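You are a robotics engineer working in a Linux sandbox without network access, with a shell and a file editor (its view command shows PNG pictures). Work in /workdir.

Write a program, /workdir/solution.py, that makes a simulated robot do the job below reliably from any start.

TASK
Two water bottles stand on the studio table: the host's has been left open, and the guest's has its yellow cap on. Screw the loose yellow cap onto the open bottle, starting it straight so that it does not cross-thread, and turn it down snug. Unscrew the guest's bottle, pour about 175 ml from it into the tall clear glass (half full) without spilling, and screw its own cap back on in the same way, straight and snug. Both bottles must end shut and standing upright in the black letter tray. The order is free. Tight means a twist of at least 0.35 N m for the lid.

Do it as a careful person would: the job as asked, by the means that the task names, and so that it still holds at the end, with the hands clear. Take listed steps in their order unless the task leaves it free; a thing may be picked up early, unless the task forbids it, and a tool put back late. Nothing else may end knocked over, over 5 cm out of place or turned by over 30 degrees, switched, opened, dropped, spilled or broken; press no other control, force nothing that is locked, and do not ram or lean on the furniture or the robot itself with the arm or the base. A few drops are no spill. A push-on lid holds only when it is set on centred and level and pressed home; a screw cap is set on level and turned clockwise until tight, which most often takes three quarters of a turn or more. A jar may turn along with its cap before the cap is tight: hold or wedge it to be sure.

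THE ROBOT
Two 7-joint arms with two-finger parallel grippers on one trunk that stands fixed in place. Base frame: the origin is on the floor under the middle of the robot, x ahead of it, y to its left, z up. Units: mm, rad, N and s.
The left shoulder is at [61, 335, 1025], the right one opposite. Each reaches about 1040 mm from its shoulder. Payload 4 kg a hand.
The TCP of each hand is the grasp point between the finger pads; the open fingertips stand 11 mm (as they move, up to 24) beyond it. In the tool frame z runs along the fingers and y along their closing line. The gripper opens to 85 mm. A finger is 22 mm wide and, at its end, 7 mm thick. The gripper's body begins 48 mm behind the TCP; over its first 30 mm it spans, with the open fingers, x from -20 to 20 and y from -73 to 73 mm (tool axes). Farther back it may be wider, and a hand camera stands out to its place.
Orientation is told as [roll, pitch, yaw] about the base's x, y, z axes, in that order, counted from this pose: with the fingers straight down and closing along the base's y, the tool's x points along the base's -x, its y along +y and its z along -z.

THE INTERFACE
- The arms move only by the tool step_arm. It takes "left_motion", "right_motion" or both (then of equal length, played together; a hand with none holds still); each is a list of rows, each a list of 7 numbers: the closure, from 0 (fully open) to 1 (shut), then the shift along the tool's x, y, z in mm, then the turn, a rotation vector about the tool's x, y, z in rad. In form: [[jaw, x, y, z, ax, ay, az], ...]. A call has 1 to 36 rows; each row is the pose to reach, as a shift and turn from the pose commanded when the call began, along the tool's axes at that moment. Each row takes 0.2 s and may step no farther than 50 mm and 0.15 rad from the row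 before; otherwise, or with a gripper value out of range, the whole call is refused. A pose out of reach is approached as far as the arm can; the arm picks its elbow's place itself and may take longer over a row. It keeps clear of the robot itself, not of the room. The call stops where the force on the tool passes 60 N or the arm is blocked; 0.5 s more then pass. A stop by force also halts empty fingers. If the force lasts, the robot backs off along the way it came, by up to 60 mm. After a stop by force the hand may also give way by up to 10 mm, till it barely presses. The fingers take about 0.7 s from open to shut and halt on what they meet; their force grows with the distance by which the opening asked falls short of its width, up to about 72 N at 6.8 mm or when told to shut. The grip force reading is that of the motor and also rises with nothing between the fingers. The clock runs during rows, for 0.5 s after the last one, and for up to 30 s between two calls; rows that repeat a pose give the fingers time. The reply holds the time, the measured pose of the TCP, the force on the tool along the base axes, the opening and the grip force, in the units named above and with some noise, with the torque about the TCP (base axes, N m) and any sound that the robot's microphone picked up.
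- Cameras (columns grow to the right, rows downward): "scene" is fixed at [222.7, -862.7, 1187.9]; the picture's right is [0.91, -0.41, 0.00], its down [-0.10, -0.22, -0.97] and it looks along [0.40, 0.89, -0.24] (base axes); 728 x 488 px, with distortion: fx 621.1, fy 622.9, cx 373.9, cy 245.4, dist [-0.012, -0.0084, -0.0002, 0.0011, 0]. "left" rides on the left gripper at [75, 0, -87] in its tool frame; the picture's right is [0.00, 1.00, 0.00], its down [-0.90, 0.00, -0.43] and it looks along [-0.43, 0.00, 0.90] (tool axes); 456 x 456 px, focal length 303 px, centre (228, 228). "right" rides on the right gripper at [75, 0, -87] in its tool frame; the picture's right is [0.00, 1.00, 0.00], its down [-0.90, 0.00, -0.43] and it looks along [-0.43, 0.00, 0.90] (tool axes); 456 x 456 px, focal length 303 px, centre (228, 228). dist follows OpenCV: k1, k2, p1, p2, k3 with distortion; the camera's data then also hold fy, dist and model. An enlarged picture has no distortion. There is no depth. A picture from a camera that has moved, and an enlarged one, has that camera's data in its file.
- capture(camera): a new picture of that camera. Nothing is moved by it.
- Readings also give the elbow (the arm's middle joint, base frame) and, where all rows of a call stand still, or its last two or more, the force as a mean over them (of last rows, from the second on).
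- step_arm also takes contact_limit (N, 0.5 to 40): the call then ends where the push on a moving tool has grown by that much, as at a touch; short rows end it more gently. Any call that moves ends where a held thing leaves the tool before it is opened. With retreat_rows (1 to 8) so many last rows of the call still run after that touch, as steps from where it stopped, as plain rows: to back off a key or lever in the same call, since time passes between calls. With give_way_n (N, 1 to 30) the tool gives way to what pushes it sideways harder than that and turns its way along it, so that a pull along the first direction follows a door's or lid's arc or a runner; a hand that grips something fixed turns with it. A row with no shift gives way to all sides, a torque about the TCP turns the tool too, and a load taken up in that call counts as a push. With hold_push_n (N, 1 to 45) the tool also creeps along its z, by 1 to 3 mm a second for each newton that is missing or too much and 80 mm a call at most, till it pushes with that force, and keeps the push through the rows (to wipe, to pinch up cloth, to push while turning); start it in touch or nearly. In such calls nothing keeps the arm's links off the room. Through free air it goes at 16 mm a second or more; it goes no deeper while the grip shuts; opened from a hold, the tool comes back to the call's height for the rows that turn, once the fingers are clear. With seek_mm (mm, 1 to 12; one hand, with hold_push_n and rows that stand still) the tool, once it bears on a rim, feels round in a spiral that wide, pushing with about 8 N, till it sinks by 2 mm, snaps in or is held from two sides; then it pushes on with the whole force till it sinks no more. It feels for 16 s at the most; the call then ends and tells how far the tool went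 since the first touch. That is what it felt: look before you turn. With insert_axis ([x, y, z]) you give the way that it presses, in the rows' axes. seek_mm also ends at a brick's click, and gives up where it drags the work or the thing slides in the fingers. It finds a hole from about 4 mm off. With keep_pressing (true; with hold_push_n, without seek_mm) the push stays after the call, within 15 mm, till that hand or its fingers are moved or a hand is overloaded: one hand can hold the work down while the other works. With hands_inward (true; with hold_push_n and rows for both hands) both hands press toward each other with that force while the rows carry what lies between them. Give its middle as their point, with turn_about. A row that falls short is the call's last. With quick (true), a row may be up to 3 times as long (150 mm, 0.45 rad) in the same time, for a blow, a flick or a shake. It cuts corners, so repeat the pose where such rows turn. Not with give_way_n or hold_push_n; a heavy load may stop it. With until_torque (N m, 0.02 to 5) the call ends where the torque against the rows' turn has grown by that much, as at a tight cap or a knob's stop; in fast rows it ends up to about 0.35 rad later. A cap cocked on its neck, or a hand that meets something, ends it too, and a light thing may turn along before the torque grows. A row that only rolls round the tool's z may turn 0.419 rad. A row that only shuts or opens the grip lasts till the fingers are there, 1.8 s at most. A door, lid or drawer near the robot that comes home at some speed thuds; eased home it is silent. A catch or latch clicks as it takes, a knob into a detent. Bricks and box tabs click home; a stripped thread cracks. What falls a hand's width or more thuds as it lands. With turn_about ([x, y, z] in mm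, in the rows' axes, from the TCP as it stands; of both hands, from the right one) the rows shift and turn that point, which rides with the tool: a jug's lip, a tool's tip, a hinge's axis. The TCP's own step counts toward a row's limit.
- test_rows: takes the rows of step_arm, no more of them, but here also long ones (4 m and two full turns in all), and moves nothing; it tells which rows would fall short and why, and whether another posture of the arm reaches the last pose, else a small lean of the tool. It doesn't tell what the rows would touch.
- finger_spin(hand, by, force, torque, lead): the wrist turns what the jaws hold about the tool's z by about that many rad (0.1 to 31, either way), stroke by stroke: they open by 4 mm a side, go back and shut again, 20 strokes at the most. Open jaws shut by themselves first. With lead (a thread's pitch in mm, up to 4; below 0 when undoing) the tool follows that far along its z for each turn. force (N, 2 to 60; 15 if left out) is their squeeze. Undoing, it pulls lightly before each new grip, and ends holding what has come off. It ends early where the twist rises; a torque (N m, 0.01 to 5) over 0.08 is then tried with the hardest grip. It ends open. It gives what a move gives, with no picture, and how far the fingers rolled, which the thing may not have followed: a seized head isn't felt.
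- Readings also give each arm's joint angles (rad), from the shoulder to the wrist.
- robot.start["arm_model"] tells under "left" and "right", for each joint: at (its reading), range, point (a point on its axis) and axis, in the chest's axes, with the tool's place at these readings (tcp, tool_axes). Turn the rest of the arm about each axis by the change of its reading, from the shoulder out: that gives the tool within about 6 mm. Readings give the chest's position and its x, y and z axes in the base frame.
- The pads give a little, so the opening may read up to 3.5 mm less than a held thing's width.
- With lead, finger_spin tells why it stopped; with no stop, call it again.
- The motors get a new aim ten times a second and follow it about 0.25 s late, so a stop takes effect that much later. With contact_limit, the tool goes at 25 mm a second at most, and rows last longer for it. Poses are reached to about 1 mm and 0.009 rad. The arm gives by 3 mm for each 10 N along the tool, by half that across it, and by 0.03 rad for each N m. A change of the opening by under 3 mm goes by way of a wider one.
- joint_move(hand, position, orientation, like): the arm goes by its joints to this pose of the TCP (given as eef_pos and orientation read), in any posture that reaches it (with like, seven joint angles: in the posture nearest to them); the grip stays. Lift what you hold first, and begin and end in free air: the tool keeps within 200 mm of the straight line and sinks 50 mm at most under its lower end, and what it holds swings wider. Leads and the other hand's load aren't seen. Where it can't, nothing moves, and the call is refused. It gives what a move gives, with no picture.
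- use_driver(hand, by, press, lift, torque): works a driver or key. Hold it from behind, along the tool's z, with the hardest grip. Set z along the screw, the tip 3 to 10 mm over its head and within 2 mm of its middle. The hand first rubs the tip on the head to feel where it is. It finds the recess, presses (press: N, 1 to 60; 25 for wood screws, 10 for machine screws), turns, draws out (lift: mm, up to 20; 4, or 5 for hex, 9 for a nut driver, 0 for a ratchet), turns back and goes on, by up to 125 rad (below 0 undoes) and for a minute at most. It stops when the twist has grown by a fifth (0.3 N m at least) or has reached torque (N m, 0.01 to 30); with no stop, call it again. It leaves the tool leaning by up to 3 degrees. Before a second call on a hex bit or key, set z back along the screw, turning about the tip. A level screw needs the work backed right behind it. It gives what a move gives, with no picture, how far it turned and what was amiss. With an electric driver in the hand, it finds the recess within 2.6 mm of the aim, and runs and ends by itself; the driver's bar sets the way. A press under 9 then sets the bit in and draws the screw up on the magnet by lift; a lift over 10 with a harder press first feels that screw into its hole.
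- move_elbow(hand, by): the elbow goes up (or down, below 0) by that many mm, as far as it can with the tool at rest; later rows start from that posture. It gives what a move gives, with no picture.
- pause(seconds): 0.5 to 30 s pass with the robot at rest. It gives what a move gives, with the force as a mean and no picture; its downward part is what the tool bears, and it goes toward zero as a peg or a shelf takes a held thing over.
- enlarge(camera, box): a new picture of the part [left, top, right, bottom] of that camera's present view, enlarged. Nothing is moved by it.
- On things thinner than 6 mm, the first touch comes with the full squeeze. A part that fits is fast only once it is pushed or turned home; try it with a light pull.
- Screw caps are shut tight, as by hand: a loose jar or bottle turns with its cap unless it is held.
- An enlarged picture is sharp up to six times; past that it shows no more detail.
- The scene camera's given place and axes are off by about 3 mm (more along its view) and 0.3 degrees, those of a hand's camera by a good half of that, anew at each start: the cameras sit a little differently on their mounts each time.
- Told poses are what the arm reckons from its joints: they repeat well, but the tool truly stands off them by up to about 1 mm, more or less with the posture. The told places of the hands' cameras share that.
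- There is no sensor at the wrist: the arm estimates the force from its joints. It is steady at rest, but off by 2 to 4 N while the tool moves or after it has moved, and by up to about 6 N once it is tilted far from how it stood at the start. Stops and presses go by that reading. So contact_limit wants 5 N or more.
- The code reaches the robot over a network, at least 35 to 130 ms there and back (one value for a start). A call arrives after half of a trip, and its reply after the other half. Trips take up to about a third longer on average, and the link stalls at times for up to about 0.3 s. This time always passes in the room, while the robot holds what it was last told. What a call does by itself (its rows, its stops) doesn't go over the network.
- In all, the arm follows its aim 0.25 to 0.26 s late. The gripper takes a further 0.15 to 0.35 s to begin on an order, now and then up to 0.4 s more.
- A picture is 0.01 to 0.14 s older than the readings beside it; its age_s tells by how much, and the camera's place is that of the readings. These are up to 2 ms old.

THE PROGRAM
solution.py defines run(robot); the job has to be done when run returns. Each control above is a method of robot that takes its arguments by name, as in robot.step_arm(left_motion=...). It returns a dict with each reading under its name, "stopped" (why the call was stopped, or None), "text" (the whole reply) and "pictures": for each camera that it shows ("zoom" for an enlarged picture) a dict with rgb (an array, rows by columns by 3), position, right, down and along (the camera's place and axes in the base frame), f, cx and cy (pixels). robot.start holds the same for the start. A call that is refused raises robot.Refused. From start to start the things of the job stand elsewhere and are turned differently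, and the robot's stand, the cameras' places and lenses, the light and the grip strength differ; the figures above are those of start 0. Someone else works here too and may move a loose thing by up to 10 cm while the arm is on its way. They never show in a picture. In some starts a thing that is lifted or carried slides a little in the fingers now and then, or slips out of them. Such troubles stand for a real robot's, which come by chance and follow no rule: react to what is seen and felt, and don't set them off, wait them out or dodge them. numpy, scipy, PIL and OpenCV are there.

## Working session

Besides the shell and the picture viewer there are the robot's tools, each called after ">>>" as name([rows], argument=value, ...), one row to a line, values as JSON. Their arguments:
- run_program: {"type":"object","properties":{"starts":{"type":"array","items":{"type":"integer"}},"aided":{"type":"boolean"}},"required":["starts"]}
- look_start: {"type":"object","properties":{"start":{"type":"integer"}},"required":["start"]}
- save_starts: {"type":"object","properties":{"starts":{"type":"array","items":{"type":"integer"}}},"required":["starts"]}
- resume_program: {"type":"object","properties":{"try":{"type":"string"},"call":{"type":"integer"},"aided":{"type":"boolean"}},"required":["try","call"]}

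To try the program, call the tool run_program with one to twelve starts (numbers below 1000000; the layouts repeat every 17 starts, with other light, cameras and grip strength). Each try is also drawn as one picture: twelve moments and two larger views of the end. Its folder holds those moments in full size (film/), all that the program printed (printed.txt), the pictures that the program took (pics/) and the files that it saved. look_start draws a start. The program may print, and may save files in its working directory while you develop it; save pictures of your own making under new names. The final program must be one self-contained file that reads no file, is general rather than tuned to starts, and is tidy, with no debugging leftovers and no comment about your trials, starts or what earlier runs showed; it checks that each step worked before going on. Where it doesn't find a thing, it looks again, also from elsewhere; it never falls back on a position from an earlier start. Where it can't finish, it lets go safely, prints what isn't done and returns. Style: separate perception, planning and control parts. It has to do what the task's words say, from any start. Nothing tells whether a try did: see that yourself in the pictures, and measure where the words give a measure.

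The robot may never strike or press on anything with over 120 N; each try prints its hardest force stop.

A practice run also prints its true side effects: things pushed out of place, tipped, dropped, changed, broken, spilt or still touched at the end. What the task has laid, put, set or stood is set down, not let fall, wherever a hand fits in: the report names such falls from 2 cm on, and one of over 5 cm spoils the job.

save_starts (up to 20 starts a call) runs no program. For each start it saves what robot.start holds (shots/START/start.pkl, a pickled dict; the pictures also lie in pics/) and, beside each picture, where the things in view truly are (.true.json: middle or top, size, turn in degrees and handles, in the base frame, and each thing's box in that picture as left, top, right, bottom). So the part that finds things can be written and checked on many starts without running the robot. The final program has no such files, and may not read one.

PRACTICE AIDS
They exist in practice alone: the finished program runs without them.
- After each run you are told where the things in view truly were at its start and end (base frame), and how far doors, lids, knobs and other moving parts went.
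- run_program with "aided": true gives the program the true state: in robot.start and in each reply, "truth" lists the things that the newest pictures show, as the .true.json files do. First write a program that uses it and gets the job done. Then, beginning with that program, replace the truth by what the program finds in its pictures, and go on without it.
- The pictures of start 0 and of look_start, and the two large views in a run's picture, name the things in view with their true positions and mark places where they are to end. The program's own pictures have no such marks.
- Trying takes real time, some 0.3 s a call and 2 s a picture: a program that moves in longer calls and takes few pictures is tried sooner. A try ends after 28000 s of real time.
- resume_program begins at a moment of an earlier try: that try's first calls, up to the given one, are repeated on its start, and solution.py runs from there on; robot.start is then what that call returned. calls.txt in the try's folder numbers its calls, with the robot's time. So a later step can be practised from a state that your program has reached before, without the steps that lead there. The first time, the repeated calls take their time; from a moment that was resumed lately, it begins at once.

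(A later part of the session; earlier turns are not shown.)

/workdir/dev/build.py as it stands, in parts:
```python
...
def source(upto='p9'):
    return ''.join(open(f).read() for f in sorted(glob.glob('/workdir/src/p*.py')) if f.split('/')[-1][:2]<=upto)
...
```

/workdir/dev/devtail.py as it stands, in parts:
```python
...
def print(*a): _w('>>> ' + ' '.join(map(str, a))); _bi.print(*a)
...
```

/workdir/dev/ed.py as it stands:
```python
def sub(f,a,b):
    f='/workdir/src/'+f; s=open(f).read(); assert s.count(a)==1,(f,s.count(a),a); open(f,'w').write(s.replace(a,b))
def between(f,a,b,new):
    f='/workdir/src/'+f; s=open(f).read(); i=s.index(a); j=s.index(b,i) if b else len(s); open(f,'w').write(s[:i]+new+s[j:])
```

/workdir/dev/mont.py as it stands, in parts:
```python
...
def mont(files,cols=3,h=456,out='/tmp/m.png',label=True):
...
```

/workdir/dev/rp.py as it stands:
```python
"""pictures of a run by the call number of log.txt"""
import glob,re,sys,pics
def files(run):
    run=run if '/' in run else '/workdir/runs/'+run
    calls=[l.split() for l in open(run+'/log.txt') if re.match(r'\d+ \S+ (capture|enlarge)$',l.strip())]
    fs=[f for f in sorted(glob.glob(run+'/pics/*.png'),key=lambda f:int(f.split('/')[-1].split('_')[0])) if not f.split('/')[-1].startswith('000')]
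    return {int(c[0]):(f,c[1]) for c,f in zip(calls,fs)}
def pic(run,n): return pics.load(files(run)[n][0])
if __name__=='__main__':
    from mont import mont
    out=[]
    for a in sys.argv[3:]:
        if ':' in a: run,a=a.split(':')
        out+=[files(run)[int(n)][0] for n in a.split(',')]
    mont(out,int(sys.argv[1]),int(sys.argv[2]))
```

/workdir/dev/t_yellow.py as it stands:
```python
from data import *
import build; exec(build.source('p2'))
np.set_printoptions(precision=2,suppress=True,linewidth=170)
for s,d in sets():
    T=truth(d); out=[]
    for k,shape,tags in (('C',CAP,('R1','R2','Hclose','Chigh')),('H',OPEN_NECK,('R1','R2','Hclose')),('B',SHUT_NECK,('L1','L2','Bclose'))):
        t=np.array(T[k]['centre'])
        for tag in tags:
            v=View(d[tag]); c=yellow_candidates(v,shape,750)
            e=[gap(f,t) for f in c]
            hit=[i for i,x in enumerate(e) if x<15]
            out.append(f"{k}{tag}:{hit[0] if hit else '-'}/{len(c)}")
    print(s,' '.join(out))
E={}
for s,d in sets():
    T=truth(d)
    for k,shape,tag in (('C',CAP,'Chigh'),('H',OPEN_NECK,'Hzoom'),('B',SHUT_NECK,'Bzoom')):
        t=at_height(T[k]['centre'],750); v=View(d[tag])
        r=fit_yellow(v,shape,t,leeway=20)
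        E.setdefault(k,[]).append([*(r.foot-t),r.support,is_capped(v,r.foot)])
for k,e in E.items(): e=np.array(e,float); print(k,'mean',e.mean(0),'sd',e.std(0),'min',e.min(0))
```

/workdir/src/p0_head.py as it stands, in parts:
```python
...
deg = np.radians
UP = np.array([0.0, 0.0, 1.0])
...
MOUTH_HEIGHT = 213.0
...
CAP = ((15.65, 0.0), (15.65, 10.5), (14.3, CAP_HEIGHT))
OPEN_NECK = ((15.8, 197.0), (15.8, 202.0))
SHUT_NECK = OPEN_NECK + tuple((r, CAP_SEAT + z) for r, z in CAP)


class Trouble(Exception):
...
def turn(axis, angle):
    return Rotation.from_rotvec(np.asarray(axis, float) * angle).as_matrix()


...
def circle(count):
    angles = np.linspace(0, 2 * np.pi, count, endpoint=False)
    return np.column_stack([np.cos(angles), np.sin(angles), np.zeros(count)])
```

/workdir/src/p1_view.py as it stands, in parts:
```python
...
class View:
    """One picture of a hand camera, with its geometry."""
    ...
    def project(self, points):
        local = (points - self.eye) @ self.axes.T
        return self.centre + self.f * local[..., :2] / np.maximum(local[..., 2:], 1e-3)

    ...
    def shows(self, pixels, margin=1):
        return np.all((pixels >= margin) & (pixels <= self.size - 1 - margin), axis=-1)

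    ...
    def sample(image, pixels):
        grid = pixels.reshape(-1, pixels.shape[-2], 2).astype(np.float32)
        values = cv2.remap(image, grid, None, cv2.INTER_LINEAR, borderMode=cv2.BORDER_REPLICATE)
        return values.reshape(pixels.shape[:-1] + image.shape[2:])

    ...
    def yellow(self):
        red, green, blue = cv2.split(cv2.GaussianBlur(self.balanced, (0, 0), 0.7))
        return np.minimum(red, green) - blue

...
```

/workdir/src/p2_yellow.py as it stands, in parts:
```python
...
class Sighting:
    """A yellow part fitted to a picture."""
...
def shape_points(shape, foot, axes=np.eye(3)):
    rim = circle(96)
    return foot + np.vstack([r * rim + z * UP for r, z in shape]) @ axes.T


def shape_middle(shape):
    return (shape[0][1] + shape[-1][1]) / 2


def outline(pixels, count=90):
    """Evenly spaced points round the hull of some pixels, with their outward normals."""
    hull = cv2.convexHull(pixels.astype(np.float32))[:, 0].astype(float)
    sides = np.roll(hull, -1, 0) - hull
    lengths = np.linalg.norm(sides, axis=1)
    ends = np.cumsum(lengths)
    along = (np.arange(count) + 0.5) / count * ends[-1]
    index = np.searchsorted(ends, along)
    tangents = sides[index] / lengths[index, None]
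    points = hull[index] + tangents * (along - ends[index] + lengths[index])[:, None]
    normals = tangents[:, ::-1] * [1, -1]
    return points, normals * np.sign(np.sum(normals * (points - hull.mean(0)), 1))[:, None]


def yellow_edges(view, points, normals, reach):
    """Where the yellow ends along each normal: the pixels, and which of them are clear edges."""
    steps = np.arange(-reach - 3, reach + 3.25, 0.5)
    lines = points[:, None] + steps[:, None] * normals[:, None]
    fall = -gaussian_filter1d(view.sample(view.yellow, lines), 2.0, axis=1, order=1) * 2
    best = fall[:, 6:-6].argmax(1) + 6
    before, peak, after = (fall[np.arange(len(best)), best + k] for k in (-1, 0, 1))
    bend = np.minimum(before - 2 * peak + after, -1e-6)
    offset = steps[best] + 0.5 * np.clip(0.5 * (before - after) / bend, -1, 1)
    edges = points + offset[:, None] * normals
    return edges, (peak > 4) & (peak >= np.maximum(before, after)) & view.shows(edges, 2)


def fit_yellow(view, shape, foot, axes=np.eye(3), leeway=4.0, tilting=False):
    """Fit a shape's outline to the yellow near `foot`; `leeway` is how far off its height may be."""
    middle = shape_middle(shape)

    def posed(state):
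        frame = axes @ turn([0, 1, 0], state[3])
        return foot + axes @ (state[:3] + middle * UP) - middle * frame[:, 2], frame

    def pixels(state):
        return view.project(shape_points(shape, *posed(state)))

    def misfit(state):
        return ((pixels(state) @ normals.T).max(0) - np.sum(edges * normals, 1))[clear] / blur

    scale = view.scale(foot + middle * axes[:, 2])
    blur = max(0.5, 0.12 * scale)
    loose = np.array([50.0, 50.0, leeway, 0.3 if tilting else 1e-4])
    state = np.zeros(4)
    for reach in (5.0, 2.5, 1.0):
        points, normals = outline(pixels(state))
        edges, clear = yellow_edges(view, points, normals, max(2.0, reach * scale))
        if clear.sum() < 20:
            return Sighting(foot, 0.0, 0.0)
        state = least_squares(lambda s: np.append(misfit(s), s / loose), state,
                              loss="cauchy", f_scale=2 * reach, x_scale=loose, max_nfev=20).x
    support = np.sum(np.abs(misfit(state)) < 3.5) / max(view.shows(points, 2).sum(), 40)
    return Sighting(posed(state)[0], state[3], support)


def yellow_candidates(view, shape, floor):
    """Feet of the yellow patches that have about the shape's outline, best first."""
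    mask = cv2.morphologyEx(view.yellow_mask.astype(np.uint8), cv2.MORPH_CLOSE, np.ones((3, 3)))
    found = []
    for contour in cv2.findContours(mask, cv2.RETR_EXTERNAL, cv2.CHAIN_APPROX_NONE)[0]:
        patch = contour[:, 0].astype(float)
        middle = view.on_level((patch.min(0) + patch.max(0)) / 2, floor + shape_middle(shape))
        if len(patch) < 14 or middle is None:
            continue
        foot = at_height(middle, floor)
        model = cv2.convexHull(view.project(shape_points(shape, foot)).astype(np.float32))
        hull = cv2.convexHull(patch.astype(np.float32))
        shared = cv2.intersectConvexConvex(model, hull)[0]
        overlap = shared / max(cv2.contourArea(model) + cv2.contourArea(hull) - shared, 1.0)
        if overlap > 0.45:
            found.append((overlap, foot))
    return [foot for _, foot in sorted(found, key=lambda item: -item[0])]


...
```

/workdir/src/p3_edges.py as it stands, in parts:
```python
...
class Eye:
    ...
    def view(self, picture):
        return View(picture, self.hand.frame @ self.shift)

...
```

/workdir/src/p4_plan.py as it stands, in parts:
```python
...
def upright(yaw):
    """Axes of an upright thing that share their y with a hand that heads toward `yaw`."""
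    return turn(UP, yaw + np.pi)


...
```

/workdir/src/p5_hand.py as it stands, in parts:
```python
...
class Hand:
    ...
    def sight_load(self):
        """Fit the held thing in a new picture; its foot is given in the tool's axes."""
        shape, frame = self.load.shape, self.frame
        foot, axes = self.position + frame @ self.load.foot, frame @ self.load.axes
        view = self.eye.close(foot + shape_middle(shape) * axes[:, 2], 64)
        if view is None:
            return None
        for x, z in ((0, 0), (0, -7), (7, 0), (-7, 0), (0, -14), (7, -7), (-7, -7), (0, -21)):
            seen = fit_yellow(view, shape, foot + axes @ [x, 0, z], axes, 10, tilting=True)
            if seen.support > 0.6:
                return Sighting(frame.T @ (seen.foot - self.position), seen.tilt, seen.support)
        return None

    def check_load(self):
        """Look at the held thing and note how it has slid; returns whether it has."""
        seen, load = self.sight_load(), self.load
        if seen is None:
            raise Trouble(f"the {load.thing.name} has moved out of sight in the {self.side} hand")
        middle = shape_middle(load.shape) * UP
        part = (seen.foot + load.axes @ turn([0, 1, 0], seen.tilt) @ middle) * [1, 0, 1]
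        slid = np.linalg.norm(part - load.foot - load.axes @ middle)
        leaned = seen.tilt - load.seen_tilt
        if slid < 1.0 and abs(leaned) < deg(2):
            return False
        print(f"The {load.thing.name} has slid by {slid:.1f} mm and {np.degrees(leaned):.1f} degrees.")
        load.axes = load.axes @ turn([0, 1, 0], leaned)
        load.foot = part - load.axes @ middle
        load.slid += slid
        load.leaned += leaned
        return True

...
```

View /tmp/m.png

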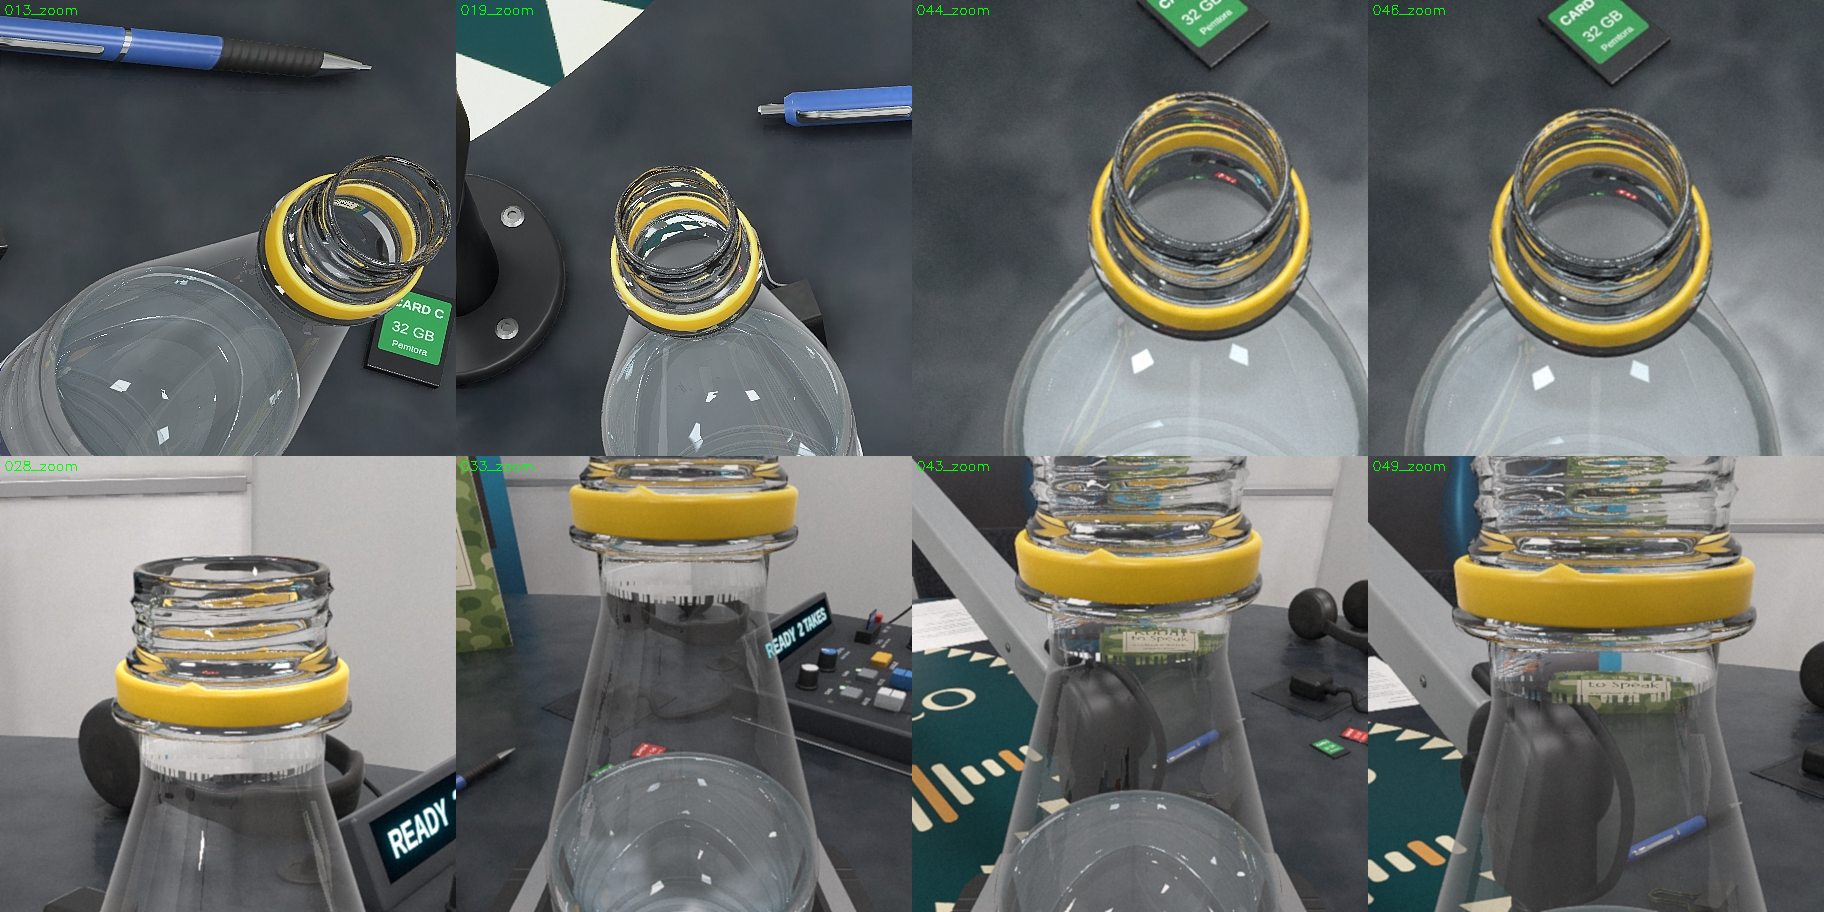

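```bash
cd /workdir/dev; python3 - <<'E'
from ed import *
between('p2_yellow.py','def outline(','def yellow_edges','''def hull_of(pixels):
    return cv2.convexHull(pixels.astype(np.float32))


def outline(pixels, count=120):
    """Points round the hull of some pixels, closer together in its bends, and their outward normals."""
    hull = hull_of(pixels)[:, 0].astype(float)
    sides = np.roll(hull, -1, 0) - hull
    lengths = np.linalg.norm(sides, axis=1)
    tangents = sides / lengths[:, None]
    weights = lengths * np.where(lengths > 0.03 * lengths.sum(), 2, 1)
    ends = np.cumsum(weights)
    along = (np.arange(count) + 0.5) / count * ends[-1]
    index = np.searchsorted(ends, along)
    points = hull[index] + sides[index] * (1 + (along - ends[index]) / weights[index])[:, None]
    normals = tangents[index, ::-1] * [1, -1]
    return points, normals * np.sign(np.sum(normals * (points - hull.mean(0)), 1))[:, None]


def visible_outline(view, shape, foot, axes):
    """A shape's outline without what lies behind the clear neck of an open bottle."""
    points, normals = outline(view.project(shape_points(shape, foot, axes)))
    if shape is not OPEN_NECK:
        return points, normals
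    neck = hull_of(view.project(shape_points(THREAD, foot, axes)))
    free = [cv2.pointPolygonTest(neck, tuple(point), False) < 0 for point in points]
    return points[free], normals[free]


def rough_shift(view, points, normals, scale, reach):
    """The shift in pixels and the zoom that lay an outline best on the edges of the yellow."""
    down, across = np.gradient(cv2.GaussianBlur(view.yellow, (0, 0), max(1.0, 0.45 * scale)))
    slopes = np.dstack([across, down])
    steps = np.arange(-reach, reach + 0.1, 0.7) * scale
    shifts = np.stack(np.meshgrid(steps, steps), -1).reshape(-1, 1, 2)
    middle, best = points.mean(0), (-np.inf, None, None)
    for zoom in (0.9, 0.95, 1.0, 1.05, 1.1):
        pixels = middle + zoom * (points - middle) + shifts
        fall = -np.sum(view.sample(slopes, pixels) * normals, -1) * view.shows(pixels)
        score = np.tanh(fall * scale / 60).mean(1) - 0.5 * abs(zoom - 1)
        if score.max() > best[0]:
            best = (score.max(), shifts[score.argmax(), 0], zoom)
    return best[1:]


''')
between('p2_yellow.py','def fit_yellow(','def yellow_candidates','''def fit_yellow(view, shape, foot, axes=np.eye(3), held=False):
    """Fit a shape's outline to the yellow near `foot`.

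    A standing thing is upright and about at the height of `foot`; a held one may also have
    slid along its own z and leaned about its own y.
    """
    middle = shape_middle(shape)

    def posed(state):
        frame = axes @ turn([0, 1, 0], state[3])
        return foot + axes @ (state[:3] + middle * UP) - middle * frame[:, 2], frame

    def misfit(state):
        pixels = view.project(shape_points(shape, *posed(state)))
        return ((pixels @ normals.T).max(0) - np.sum(edges * normals, 1)) / scale + state[4]

    def residuals(state):
        errors = misfit(state)
        return np.append(errors / np.hypot(1, errors / reach * 2) / max(0.15, 0.8 / scale), state / loose)

    centre = foot + middle * axes[:, 2]
    scale = view.scale(centre)
    points, normals = visible_outline(view, shape, foot, axes)
    shift, zoom = rough_shift(view, points, normals, scale, 14)
    shift = shift + (1 - zoom) * (points.mean(0) - view.project(centre))
    moved = view.eye + (centre + shift @ view.axes[:2] / scale - view.eye) / zoom
    state = np.append(axes.T @ (moved - centre), [0, 0])
    loose = np.array([50, 50, 12 if held else 2, 0.2 if held else 1e-4, 0.04 + 0.2 / scale])
    for reach in (1.6, 1.0, 0.7):
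        points, normals = visible_outline(view, shape, *posed(state))
        edges, clear = yellow_edges(view, points, normals, max(2.0, reach * scale))
        if clear.sum() < 20:
            return Sighting(foot, 0.0, 0.0)
        edges, normals = edges[clear], normals[clear]
        state = least_squares(residuals, state, x_scale=loose, max_nfev=15).x
    close = np.abs(misfit(state)) < max(0.4, 1.5 / scale)
    support = close.sum() / max(view.shows(points, 2).sum(), 35) * (abs(state[4]) < 0.5)
    return Sighting(posed(state)[0], state[3], support)


''')
sub('p2_yellow.py','model = cv2.convexHull(view.project(shape_points(shape, foot)).astype(np.float32))','model = hull_of(view.project(shape_points(shape, foot)))')
sub('p2_yellow.py','hull = cv2.convexHull(patch.astype(np.float32))','hull = hull_of(patch)')
sub('p0_head.py','''for r, z in CAP)
''','''for r, z in CAP)
THREAD = ((14.6, 202.5), (14.6, MOUTH_HEIGHT + 0.5))
''')
between('p5_hand.py','        for x, z in ((0, 0)','    def check_load','''        seen = fit_yellow(view, shape, foot, axes, held=True)
        if seen.support < 0.6:
            return None
        return Sighting(frame.T @ (seen.foot - self.position), seen.tilt, seen.support)

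''')
E
cat > t_fit.py <<'E'
import rp,time,build; exec(build.source('p4'))
from mont import mont
np.set_printoptions(precision=1,suppress=True,linewidth=190)
ims=[]
def t(run,n,shape,foot,true,yaw=None):
    v=View(rp.pic(run,n)); t0=time.time(); ax=np.eye(3) if yaw is None else upright(deg(yaw))
    r=fit_yellow(v,shape,np.array(foot,float),ax,yaw is not None); A=ax@turn([0,1,0],r.tilt)
    print(run,n,'part err',r.foot+shape_middle(shape)*(A[:,2]-UP)-true,f'tilt {np.degrees(r.tilt):.1f} sup {r.support:.2f} {time.time()-t0:.2f}s')
    im=v.rgb[:,:,::-1].astype(np.uint8).copy()
    for p in visible_outline(v,shape,r.foot,A)[0]: cv2.circle(im,tuple(np.round(p).astype(int)),1,(0,0,255),-1)
    ims.append(im)
if __name__=='__main__':
    H=[633,-353,750]
    for n,f in ((11,[634,-352,750]),(16,[637,-354,750]),(36,[639,-348,750]),(38,[636,-355,750])): t('010_start1',n,OPEN_NECK,f,H)
    t('010_start1',5,OPEN_NECK,[510,239,750],[510,241,750]);t('010_start1',7,SHUT_NECK,[507,236,750],[510,241,750]);t('010_start1',8,CAP,[503,-312,750],[500,-320,750])
    H=[584,-368,750]
    t('010_start3',22,OPEN_NECK,[585,-370,750],H); t('010_start3',26,OPEN_NECK,[584,-368,750],H,-55); t('010_start3',29,OPEN_NECK,[587,-373,784],[584,-368,784.5],-55)
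    t('010_start3',34,OPEN_NECK,[616,-146,778],[615,-146,774.5],-40); t('010_start3',39,OPEN_NECK,[597,-131,754],[601,-135,754])
    mont([ims[i] for i in (0,2,7,8,10,11)],6,330)
E
python3 t_fit.py; sed -i 's/,leeway=20//; s/,is_capped(v,r.foot)//' t_yellow.py; python3 t_yellow.py | tail -3
```

```text
010_start1 11 part err [ 2.7 -1.4 -1.5] tilt 0.0 sup 0.96 0.09s
010_start1 16 part err [ 3.1  0.4 -0.5] tilt -0.0 sup 0.99 0.10s
010_start1 36 part err [ 3.4 -3.6 -3.3] tilt -0.0 sup 1.00 0.08s
010_start1 38 part err [ 3.4 -3.6 -3.3] tilt -0.0 sup 1.00 0.08s
010_start1 5 part err [ 2.7 -0.1 -1.3] tilt -0.0 sup 0.95 0.08s
010_start1 7 part err [ 3.3  0.4 -3.3] tilt -0.0 sup 1.00 0.12s
010_start1 8 part err [ 2.3  1.7 -0.7] tilt 0.0 sup 1.00 0.12s
010_start3 22 part err [ 0.4 -0.6  1.4] tilt 0.0 sup 0.90 0.09s
010_start3 26 part err [ 2.3 -2.5  1.3] tilt -0.5 sup 0.81 0.09s
010_start3 29 part err [ 2.  -3.   1.1] tilt -0.4 sup 0.80 0.10s
010_start3 34 part err [-0.   0.7  1.4] tilt 2.9 sup 0.90 0.09s
010_start3 39 part err [0.  0.3 1.7] tilt -0.0 sup 0.89 0.08s
C mean [ 0.73 -1.15  0.25  0.75] sd [0.9  1.81 0.11 0.14] min [-0.79 -5.06  0.09  0.53]
H mean [0.85 0.03 1.53 0.98] sd [1.   1.34 1.64 0.03] min [-0.77 -3.48 -2.46  0.89]
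B mean [-0.55 -0.38 -1.49  1.  ] sd [1.35 1.02 1.53 0.01] min [-2.92 -2.77 -3.85  0.97]
```

View /tmp/m.png

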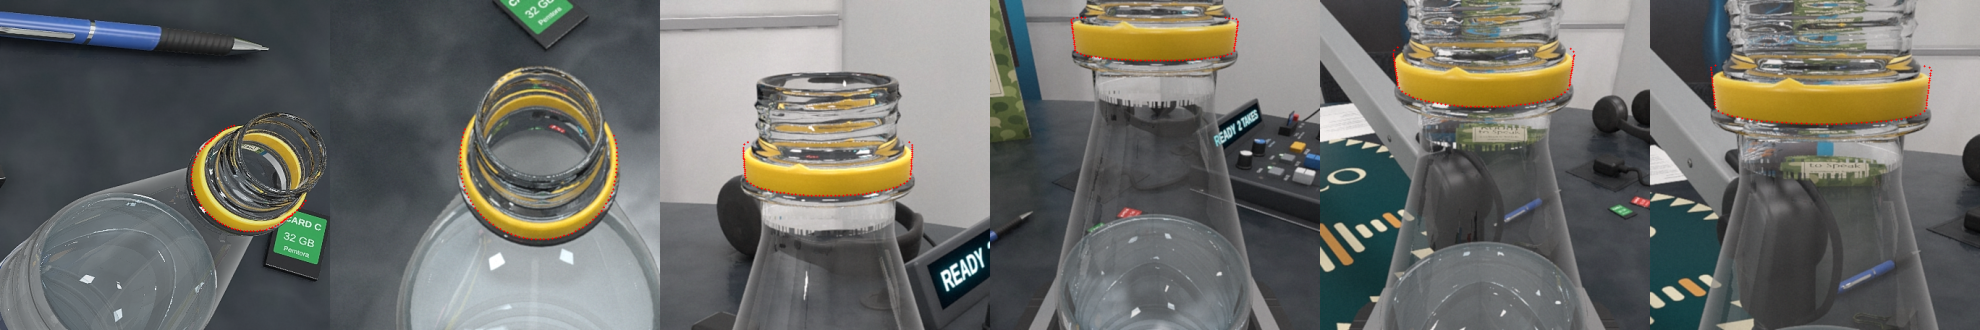

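```bash
cd /workdir; ls; ls runs; wc -l src/*; cat src/p0_head.py src/p1_view.py src/p2_yellow.py
```

```text
dev
pics
runs
shots
solution.py
src
start0
summ.py
002_start0
003_start0
004_start0
005_start0
006_start0
007_start0
008_start1
008_start2
008_start3
008_start4
008_start5
008_start6
009_start10
009_start11
009_start12
009_start13
009_start14
009_start15
009_start16
009_start17
009_start7
009_start8
009_start9
010_start1
010_start3
   70 src/p0_head.py
   63 src/p1_view.py
  142 src/p2_yellow.py
  167 src/p3_edges.py
  244 src/p4_plan.py
  241 src/p5_hand.py
  467 src/p6_job.py
 1394 total
"""Cap the host's bottle, pour the guest half a glass and leave both bottles shut in the tray.

The left hand holds, carries and pours; the right hand works the caps and watches the glass.
Lengths are in mm and angles in rad, in the robot's base frame unless a name says otherwise.
"""
from dataclasses import dataclass
from functools import cached_property
from itertools import product

import cv2
import numpy as np
from scipy.ndimage import gaussian_filter1d, maximum_filter
from scipy.optimize import least_squares
from scipy.spatial.transform import Rotation

deg = np.radians
UP = np.array([0.0, 0.0, 1.0])

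# Sizes of the things; heights count from a thing's foot.
TABLE = 750.0
TRAY_FLOOR = TABLE + 4.0
TRAY_HALF = np.array([127.5, 172.5])
TRAY_WALL = 65.0
BOTTLE_RADIUS = 32.0
BOTTLE_HEIGHT = 216.0
RING_HEIGHT = 199.5
MOUTH_HEIGHT = 213.0
MOUTH_RADIUS = 11.0
CAP_SEAT = 203.0
CAP_HEIGHT = 13.0
GLASS_RADIUS = 31.5
GLASS_BORE = 29.3
GLASS_HEIGHT = 150.0
GLASS_FLOOR = 13.0

# Outlines of the yellow parts, as (radius, height) circles.
CAP = ((15.65, 0.0), (15.65, 10.5), (14.3, CAP_HEIGHT))
OPEN_NECK = ((15.8, 197.0), (15.8, 202.0))
SHUT_NECK = OPEN_NECK + tuple((r, CAP_SEAT + z) for r, z in CAP)
THREAD = ((14.6, 202.5), (14.6, MOUTH_HEIGHT + 0.5))


class Trouble(Exception):
    """A step did not work and could not be put right."""


def unit(v):
    return np.asarray(v, float) / np.linalg.norm(v)


def heading(yaw):
    return np.array([np.cos(yaw), np.sin(yaw), 0.0])


def turn(axis, angle):
    return Rotation.from_rotvec(np.asarray(axis, float) * angle).as_matrix()


def at_height(point, z):
    return np.array([point[0], point[1], z], float)


def gap(a, b):
    """Horizontal distance between two points."""
    return float(np.hypot(a[0] - b[0], a[1] - b[1]))


def circle(count):
    angles = np.linspace(0, 2 * np.pi, count, endpoint=False)
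    return np.column_stack([np.cos(angles), np.sin(angles), np.zeros(count)])


# ---------------------------------------------------------------- perception

class View:
    """One picture of a hand camera, with its geometry."""

    def __init__(self, picture, shift=(0.0, 0.0, 0.0)):
        self.rgb = np.asarray(picture["rgb"], np.float32)
        self.eye = np.asarray(picture["position"], float) + shift
        self.axes = np.array([picture[k] for k in ("right", "down", "along")], float)
        self.f = float(picture["f"])
        self.centre = np.array([picture["cx"], picture["cy"]], float) - 0.5
        self.size = np.array(self.rgb.shape[1::-1])

    def project(self, points):
        local = (points - self.eye) @ self.axes.T
        return self.centre + self.f * local[..., :2] / np.maximum(local[..., 2:], 1e-3)

    def scale(self, point):
        """Pixels to the mm at a point."""
        return self.f / max((point - self.eye) @ self.axes[2], 1e-3)

    def on_level(self, pixel, z):
        """Where a pixel's ray meets the level z, or None."""
        ray = np.append((pixel - self.centre) / self.f, 1.0) @ self.axes
        reach = (z - self.eye[2]) / ray[2]
        return self.eye + reach * ray if reach > 0 else None

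    def shows(self, pixels, margin=1):
        return np.all((pixels >= margin) & (pixels <= self.size - 1 - margin), axis=-1)

    @staticmethod
    def sample(image, pixels):
        grid = pixels.reshape(-1, pixels.shape[-2], 2).astype(np.float32)
        values = cv2.remap(image, grid, None, cv2.INTER_LINEAR, borderMode=cv2.BORDER_REPLICATE)
        return values.reshape(pixels.shape[:-1] + image.shape[2:])

    @cached_property
    def balanced(self):
        """The picture with its colour cast taken out."""
        pixels = self.rgb[::3, ::3].reshape(-1, 3)
        top, low = pixels.max(1), pixels.min(1)
        plain = pixels[(top < 235) & (low > 25) & (low > 0.6 * top)]
        if len(plain) < 100:
            return self.rgb
        return self.rgb / np.median(plain / plain.mean(1, keepdims=True), axis=0)

    @cached_property
    def yellow(self):
        red, green, blue = cv2.split(cv2.GaussianBlur(self.balanced, (0, 0), 0.7))
        return np.minimum(red, green) - blue

    @cached_property
    def yellow_mask(self):
        red, green, _ = cv2.split(self.balanced)
        return ((self.yellow > 14 + 0.07 * np.maximum(red, green))
                & (red > 0.78 * green) & (green > 0.62 * red))

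    @cached_property
    def tone(self):
        """Log brightness: its contrasts do not depend on the exposure."""
        return np.log(self.rgb.mean(2) + 20)


@dataclass
class Sighting:
    """A yellow part fitted to a picture."""
    foot: np.ndarray
    tilt: float
    support: float


def shape_points(shape, foot, axes=np.eye(3)):
    rim = circle(96)
    return foot + np.vstack([r * rim + z * UP for r, z in shape]) @ axes.T


def shape_middle(shape):
    return (shape[0][1] + shape[-1][1]) / 2


def hull_of(pixels):
    return cv2.convexHull(pixels.astype(np.float32))


def outline(pixels, count=120):
    """Points round the hull of some pixels, closer together in its bends, and their outward normals."""
    hull = hull_of(pixels)[:, 0].astype(float)
    sides = np.roll(hull, -1, 0) - hull
    lengths = np.linalg.norm(sides, axis=1)
    tangents = sides / lengths[:, None]
    weights = lengths * np.where(lengths > 0.03 * lengths.sum(), 2, 1)
    ends = np.cumsum(weights)
    along = (np.arange(count) + 0.5) / count * ends[-1]
    index = np.searchsorted(ends, along)
    points = hull[index] + sides[index] * (1 + (along - ends[index]) / weights[index])[:, None]
    normals = tangents[index, ::-1] * [1, -1]
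    return points, normals * np.sign(np.sum(normals * (points - hull.mean(0)), 1))[:, None]


def visible_outline(view, shape, foot, axes):
    """A shape's outline without what lies behind the clear neck of an open bottle."""
    points, normals = outline(view.project(shape_points(shape, foot, axes)))
    if shape is not OPEN_NECK:
        return points, normals
    neck = hull_of(view.project(shape_points(THREAD, foot, axes)))
    free = [cv2.pointPolygonTest(neck, tuple(point), False) < 0 for point in points]
    return points[free], normals[free]


def rough_shift(view, points, normals, scale, reach):
    """The shift in pixels and the zoom that lay an outline best on the edges of the yellow."""
    down, across = np.gradient(cv2.GaussianBlur(view.yellow, (0, 0), max(1.0, 0.45 * scale)))
    slopes = np.dstack([across, down])
    steps = np.arange(-reach, reach + 0.1, 0.7) * scale
    shifts = np.stack(np.meshgrid(steps, steps), -1).reshape(-1, 1, 2)
    middle, best = points.mean(0), (-np.inf, None, None)
    for zoom in (0.9, 0.95, 1.0, 1.05, 1.1):
        pixels = middle + zoom * (points - middle) + shifts
        fall = -np.sum(view.sample(slopes, pixels) * normals, -1) * view.shows(pixels)
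        score = np.tanh(fall * scale / 60).mean(1) - 0.5 * abs(zoom - 1)
        if score.max() > best[0]:
            best = (score.max(), shifts[score.argmax(), 0], zoom)
    return best[1:]


def yellow_edges(view, points, normals, reach):
    """Where the yellow ends along each normal: the pixels, and which of them are clear edges."""
    steps = np.arange(-reach - 3, reach + 3.25, 0.5)
    lines = points[:, None] + steps[:, None] * normals[:, None]
    fall = -gaussian_filter1d(view.sample(view.yellow, lines), 2.0, axis=1, order=1) * 2
    best = fall[:, 6:-6].argmax(1) + 6
    before, peak, after = (fall[np.arange(len(best)), best + k] for k in (-1, 0, 1))
    bend = np.minimum(before - 2 * peak + after, -1e-6)
    offset = steps[best] + 0.5 * np.clip(0.5 * (before - after) / bend, -1, 1)
    edges = points + offset[:, None] * normals
    return edges, (peak > 4) & (peak >= np.maximum(before, after)) & view.shows(edges, 2)


def fit_yellow(view, shape, foot, axes=np.eye(3), held=False):
    """Fit a shape's outline to the yellow near `foot`.

    A standing thing is upright and about at the height of `foot`; a held one may also have
    slid along its own z and leaned about its own y.
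    """
    middle = shape_middle(shape)

    def posed(state):
        frame = axes @ turn([0, 1, 0], state[3])
        return foot + axes @ (state[:3] + middle * UP) - middle * frame[:, 2], frame

    def misfit(state):
        pixels = view.project(shape_points(shape, *posed(state)))
        return ((pixels @ normals.T).max(0) - np.sum(edges * normals, 1)) / scale + state[4]

    def residuals(state):
        errors = misfit(state)
        return np.append(errors / np.hypot(1, errors / reach * 2) / max(0.15, 0.8 / scale), state / loose)

    centre = foot + middle * axes[:, 2]
    scale = view.scale(centre)
    points, normals = visible_outline(view, shape, foot, axes)
    shift, zoom = rough_shift(view, points, normals, scale, 14)
    shift = shift + (1 - zoom) * (points.mean(0) - view.project(centre))
    moved = view.eye + (centre + shift @ view.axes[:2] / scale - view.eye) / zoom
    state = np.append(axes.T @ (moved - centre), [0, 0])
    loose = np.array([50, 50, 12 if held else 2, 0.2 if held else 1e-4, 0.04 + 0.2 / scale])
    for reach in (1.6, 1.0, 0.7):
        points, normals = visible_outline(view, shape, *posed(state))
        edges, clear = yellow_edges(view, points, normals, max(2.0, reach * scale))
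        if clear.sum() < 20:
            return Sighting(foot, 0.0, 0.0)
        edges, normals = edges[clear], normals[clear]
        state = least_squares(residuals, state, x_scale=loose, max_nfev=15).x
    close = np.abs(misfit(state)) < max(0.4, 1.5 / scale)
    support = close.sum() / max(view.shows(points, 2).sum(), 35) * (abs(state[4]) < 0.5)
    return Sighting(posed(state)[0], state[3], support)


def yellow_candidates(view, shape, floor):
    """Feet of the yellow patches that have about the shape's outline, best first."""
    mask = cv2.morphologyEx(view.yellow_mask.astype(np.uint8), cv2.MORPH_CLOSE, np.ones((3, 3)))
    found = []
    for contour in cv2.findContours(mask, cv2.RETR_EXTERNAL, cv2.CHAIN_APPROX_NONE)[0]:
        patch = contour[:, 0].astype(float)
        middle = view.on_level((patch.min(0) + patch.max(0)) / 2, floor + shape_middle(shape))
        if len(patch) < 14 or middle is None:
            continue
        foot = at_height(middle, floor)
        model = hull_of(view.project(shape_points(shape, foot)))
        hull = hull_of(patch)
        shared = cv2.intersectConvexConvex(model, hull)[0]
        overlap = shared / max(cv2.contourArea(model) + cv2.contourArea(hull) - shared, 1.0)
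        if overlap > 0.45:
            found.append((overlap, foot))
    return [foot for _, foot in sorted(found, key=lambda item: -item[0])]


def top_agrees(view, shape, foot):
    """Whether a bottle's top, if it is in the picture, is yellow just when the shape has a cap."""
    top = view.project(foot + MOUTH_HEIGHT * UP + np.vstack([r * circle(12) for r in (2, 5, 8)]))
    if shape is CAP or not view.shows(top).all():
        return True
    return (view.sample(view.yellow_mask.astype(np.float32), top).mean() > 0.8) == (shape is SHUT_NECK)
```

```bash
cd /workdir; cat src/p3_edges.py
```

```text
class Ground:
    """A grid over a part of the table, on which pictures are laid out at chosen heights."""

    def __init__(self, low, high, pitch):
        self.pitch = pitch
        self.points = np.stack(np.meshgrid(*(np.arange(a, b, pitch) for a, b in zip(low, high))), -1)

    def lines(self, view, z):
        """The direction of the edges at the level z (doubled angle, complex), and where it is seen."""
        pixels = view.project(np.dstack([self.points, np.full(self.points.shape[:2], z)]))
        seen = view.shows(pixels, 2)
        grain = max(0.6, 0.6 / (view.scale(at_height(self.points.mean((0, 1)), z)) * self.pitch))
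        flat = cv2.GaussianBlur(view.sample(view.tone, pixels), (0, 0), min(grain, 1.0))
        down, across = np.gradient(flat)
        slope = (across + 1j * down) ** 2
        power = cv2.GaussianBlur(np.abs(slope), (0, 0), 1.2)
        floor = 2 * np.median(power[seen]) if seen.any() else 1.0
        parts = [cv2.GaussianBlur(part, (0, 0), 1.2) * seen / (power + floor + 1e-9)
                 for part in (slope.real, slope.imag)]
        return parts[0] + 1j * parts[1], seen

    def match(self, lines, seen, points, normals):
        """For each place: how well edges run along a figure set there, and how much of it is seen."""
        cells = np.round(points[:, :2] / self.pitch).astype(int)
        half = np.abs(cells).max()
        kernels = np.zeros((3, 2 * half + 1, 2 * half + 1), np.float32)
        doubled = (normals[:, 0] + 1j * normals[:, 1]) ** 2
        for kernel, weights in zip(kernels, (doubled.real, doubled.imag, np.ones(len(cells)))):
            np.add.at(kernel, (cells[:, 1] + half, cells[:, 0] + half), weights / len(cells))
        real, imag, share = (cv2.filter2D(image.astype(np.float32), -1, kernel, borderType=0)
                             for image, kernel in zip((lines.real, lines.imag, seen), kernels))
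        return real + imag, share

    def peaks(self, score, count, apart):
        tops = np.argwhere(score == maximum_filter(score, int(apart / self.pitch) * 2 + 1))
        tops = sorted(map(tuple, tops), key=lambda cell: -score[cell])[:count]
        return [(float(score[cell]), at_height(self.points[cell], TABLE)) for cell in tops]


def glass_candidates(views, low, high, pitch):
    """Places where a glass's rim and floor circles are both drawn, best first, with their scores."""
    ground = Ground(np.subtract(low, 40), np.add(high, 40), pitch)
    ring = circle(240)
    scores = []
    for radius, height in ((GLASS_RADIUS - 0.8, GLASS_HEIGHT), (GLASS_BORE - 1.0, GLASS_FLOOR)):
        total, share = np.sum([ground.match(*ground.lines(view, TABLE + height), radius * ring, ring)
                               for view in views], axis=0)
        scores.append(np.maximum(total, 0) / np.maximum(share, min(len(views), 2)))
    rim, floor = scores
    return ground.peaks(np.sqrt(rim * maximum_filter(floor, 5)), 6, 25)


def locate_glass(view, near, reach):
    """The foot of the glass in an enlarged view, if it stands within `reach` of `near`."""
    score, foot = glass_candidates([view], near[:2] - reach, near[:2] + reach, 0.8)[0]
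    return foot if score > 0.3 else None


def water_level(empty, view, glass):
    """The water's height over the glass's foot: up to there its far wall no longer looks empty."""
    change = view.tone - empty.tone
    change = np.abs(cv2.GaussianBlur(change - np.median(change), (0, 0), 1.0))
    wet = np.minimum(change / max(6 * np.median(change), 0.05), 1).astype(np.float32)
    heights = np.arange(GLASS_FLOOR, GLASS_HEIGHT - 35, 0.5)
    away = np.arctan2(*(glass - view.eye)[1::-1])
    arc = np.array([heading(away + angle) for angle in np.linspace(-1.0, 1.0, 61)])
    wall = glass + GLASS_BORE * arc + heights[:, None, None] * UP
    share = view.sample(wet, view.project(wall)).mean(1)
    return float(heights[np.cumsum(share - 0.55).argmax()])


@dataclass
class Tray:
    """The letter tray; its open end lies toward its own -y."""
    centre: np.ndarray
    yaw: float

    def place(self, x, y, z=TRAY_FLOOR):
        return at_height(self.centre + turn(UP, self.yaw) @ [x, y, 0.0], z)

    def local(self, points):
        return ((points - self.centre) @ turn(UP, self.yaw))[..., :2]

    def contains(self, point, margin=0.0):
        return bool(np.all(np.abs(self.local(point)) < TRAY_HALF - margin))

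    def walls(self):
        """Points along everything that stands at full height, the stubs at the open end included."""
        stubs = [[side * (TRAY_HALF[0] - inset), -TRAY_HALF[1], 0.0]
                 for side in (-1, 1) for inset in (12, 24, 36)]
        points = np.vstack([tray_figure(0.0, False)[0][::4], stubs])
        return self.centre + points @ turn(UP, self.yaw).T


def tray_figure(yaw, closed):
    """Points and normals of the tray's three walls and, if `closed`, of its front edge."""
    sides = [(1, 0), (-1, 0), (0, 1)] + [(0, -1)] * closed
    points, normals = [], []
    for side in np.array(sides):
        along = side[::-1] * TRAY_HALF
        for step in np.linspace(-1, 1, int(np.abs(along).sum())):
            points.append([*(side * (TRAY_HALF - 1.5) + step * along), 0.0])
            normals.append([*side, 0.0])
    frame = turn(UP, yaw).T
    return np.array(points) @ frame, np.array(normals) @ frame


def locate_tray(views, low, high, yaws):
    """The tray pose whose wall tops and floor are drawn best, or None if none is drawn well."""
    ground = Ground(low, high, 2.5)
    layers = []
    for height, closed in ((TABLE + TRAY_WALL, False), (TRAY_FLOOR, True)):
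        lines, seen = np.sum([ground.lines(view, height) for view in views], axis=0)
        layers.append((lines / np.maximum(seen.real, 1), seen.real > 0, closed))
    best = (0.42, None)
    for yaw in yaws:
        score = sum(ground.match(lines, seen, *tray_figure(yaw, closed))[0]
                    for lines, seen, closed in layers) / 2
        cell = np.unravel_index(score.argmax(), score.shape)
        if score[cell] > best[0]:
            best = (float(score[cell]), Tray(at_height(ground.points[cell], TABLE), yaw))
    return best[1]


class Eye:
    """The camera of one hand."""

    def __init__(self, robot, hand):
        self.robot, self.hand = robot, hand
        self.shift = np.zeros(3)
        self.model = self.wide()
        self.place = hand.frame.T @ (self.model.eye - hand.position)
        self.axes = self.model.axes @ hand.frame

    def view(self, picture):
        return View(picture, self.hand.frame @ self.shift)

    def wide(self):
        return self.view(self.robot.capture(camera=self.hand.side)["pictures"][self.hand.side])

    def close(self, point, span):
        """An enlarged view, `span` mm wide, round a point; None if the point is out of sight."""
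        local = self.axes @ (self.hand.frame.T @ (point - self.hand.position) - self.place)
        size, f = self.model.size, self.model.f
        pixel = self.model.centre + f * local[:2] / max(local[2], 1e-3)
        if local[2] < 20 or not self.model.shows(pixel, 0):
            return None
        half = int(np.clip(span / 2 * f / local[2], size.min() / 12, size.min() / 2))
        corner = np.clip(pixel.astype(int) - half, 0, size - 2 * half)
        box = [int(v) for v in (*corner, *(corner + 2 * half))]
        return self.view(self.robot.enlarge(camera=self.hand.side, box=box)["pictures"]["zoom"])

    def measure(self, shape, foot):
        """The exact foot of an upright yellow part that stands at about `foot`, or None."""
        view = self.close(foot + shape_middle(shape) * UP, 64)
        if view is None:
            return None
        seen = fit_yellow(view, shape, foot)
        fits = seen.support > 0.6 and abs(seen.foot[2] - foot[2]) < 10
        return seen.foot if fits and top_agrees(view, shape, seen.foot) else None

    def measure_glass(self, foot, reach=25):
        """The exact foot of a glass that stands at about `foot`, or None."""
        view = self.close(foot + GLASS_HEIGHT / 2 * UP, 190)
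        return view and locate_glass(view, foot, reach)
```

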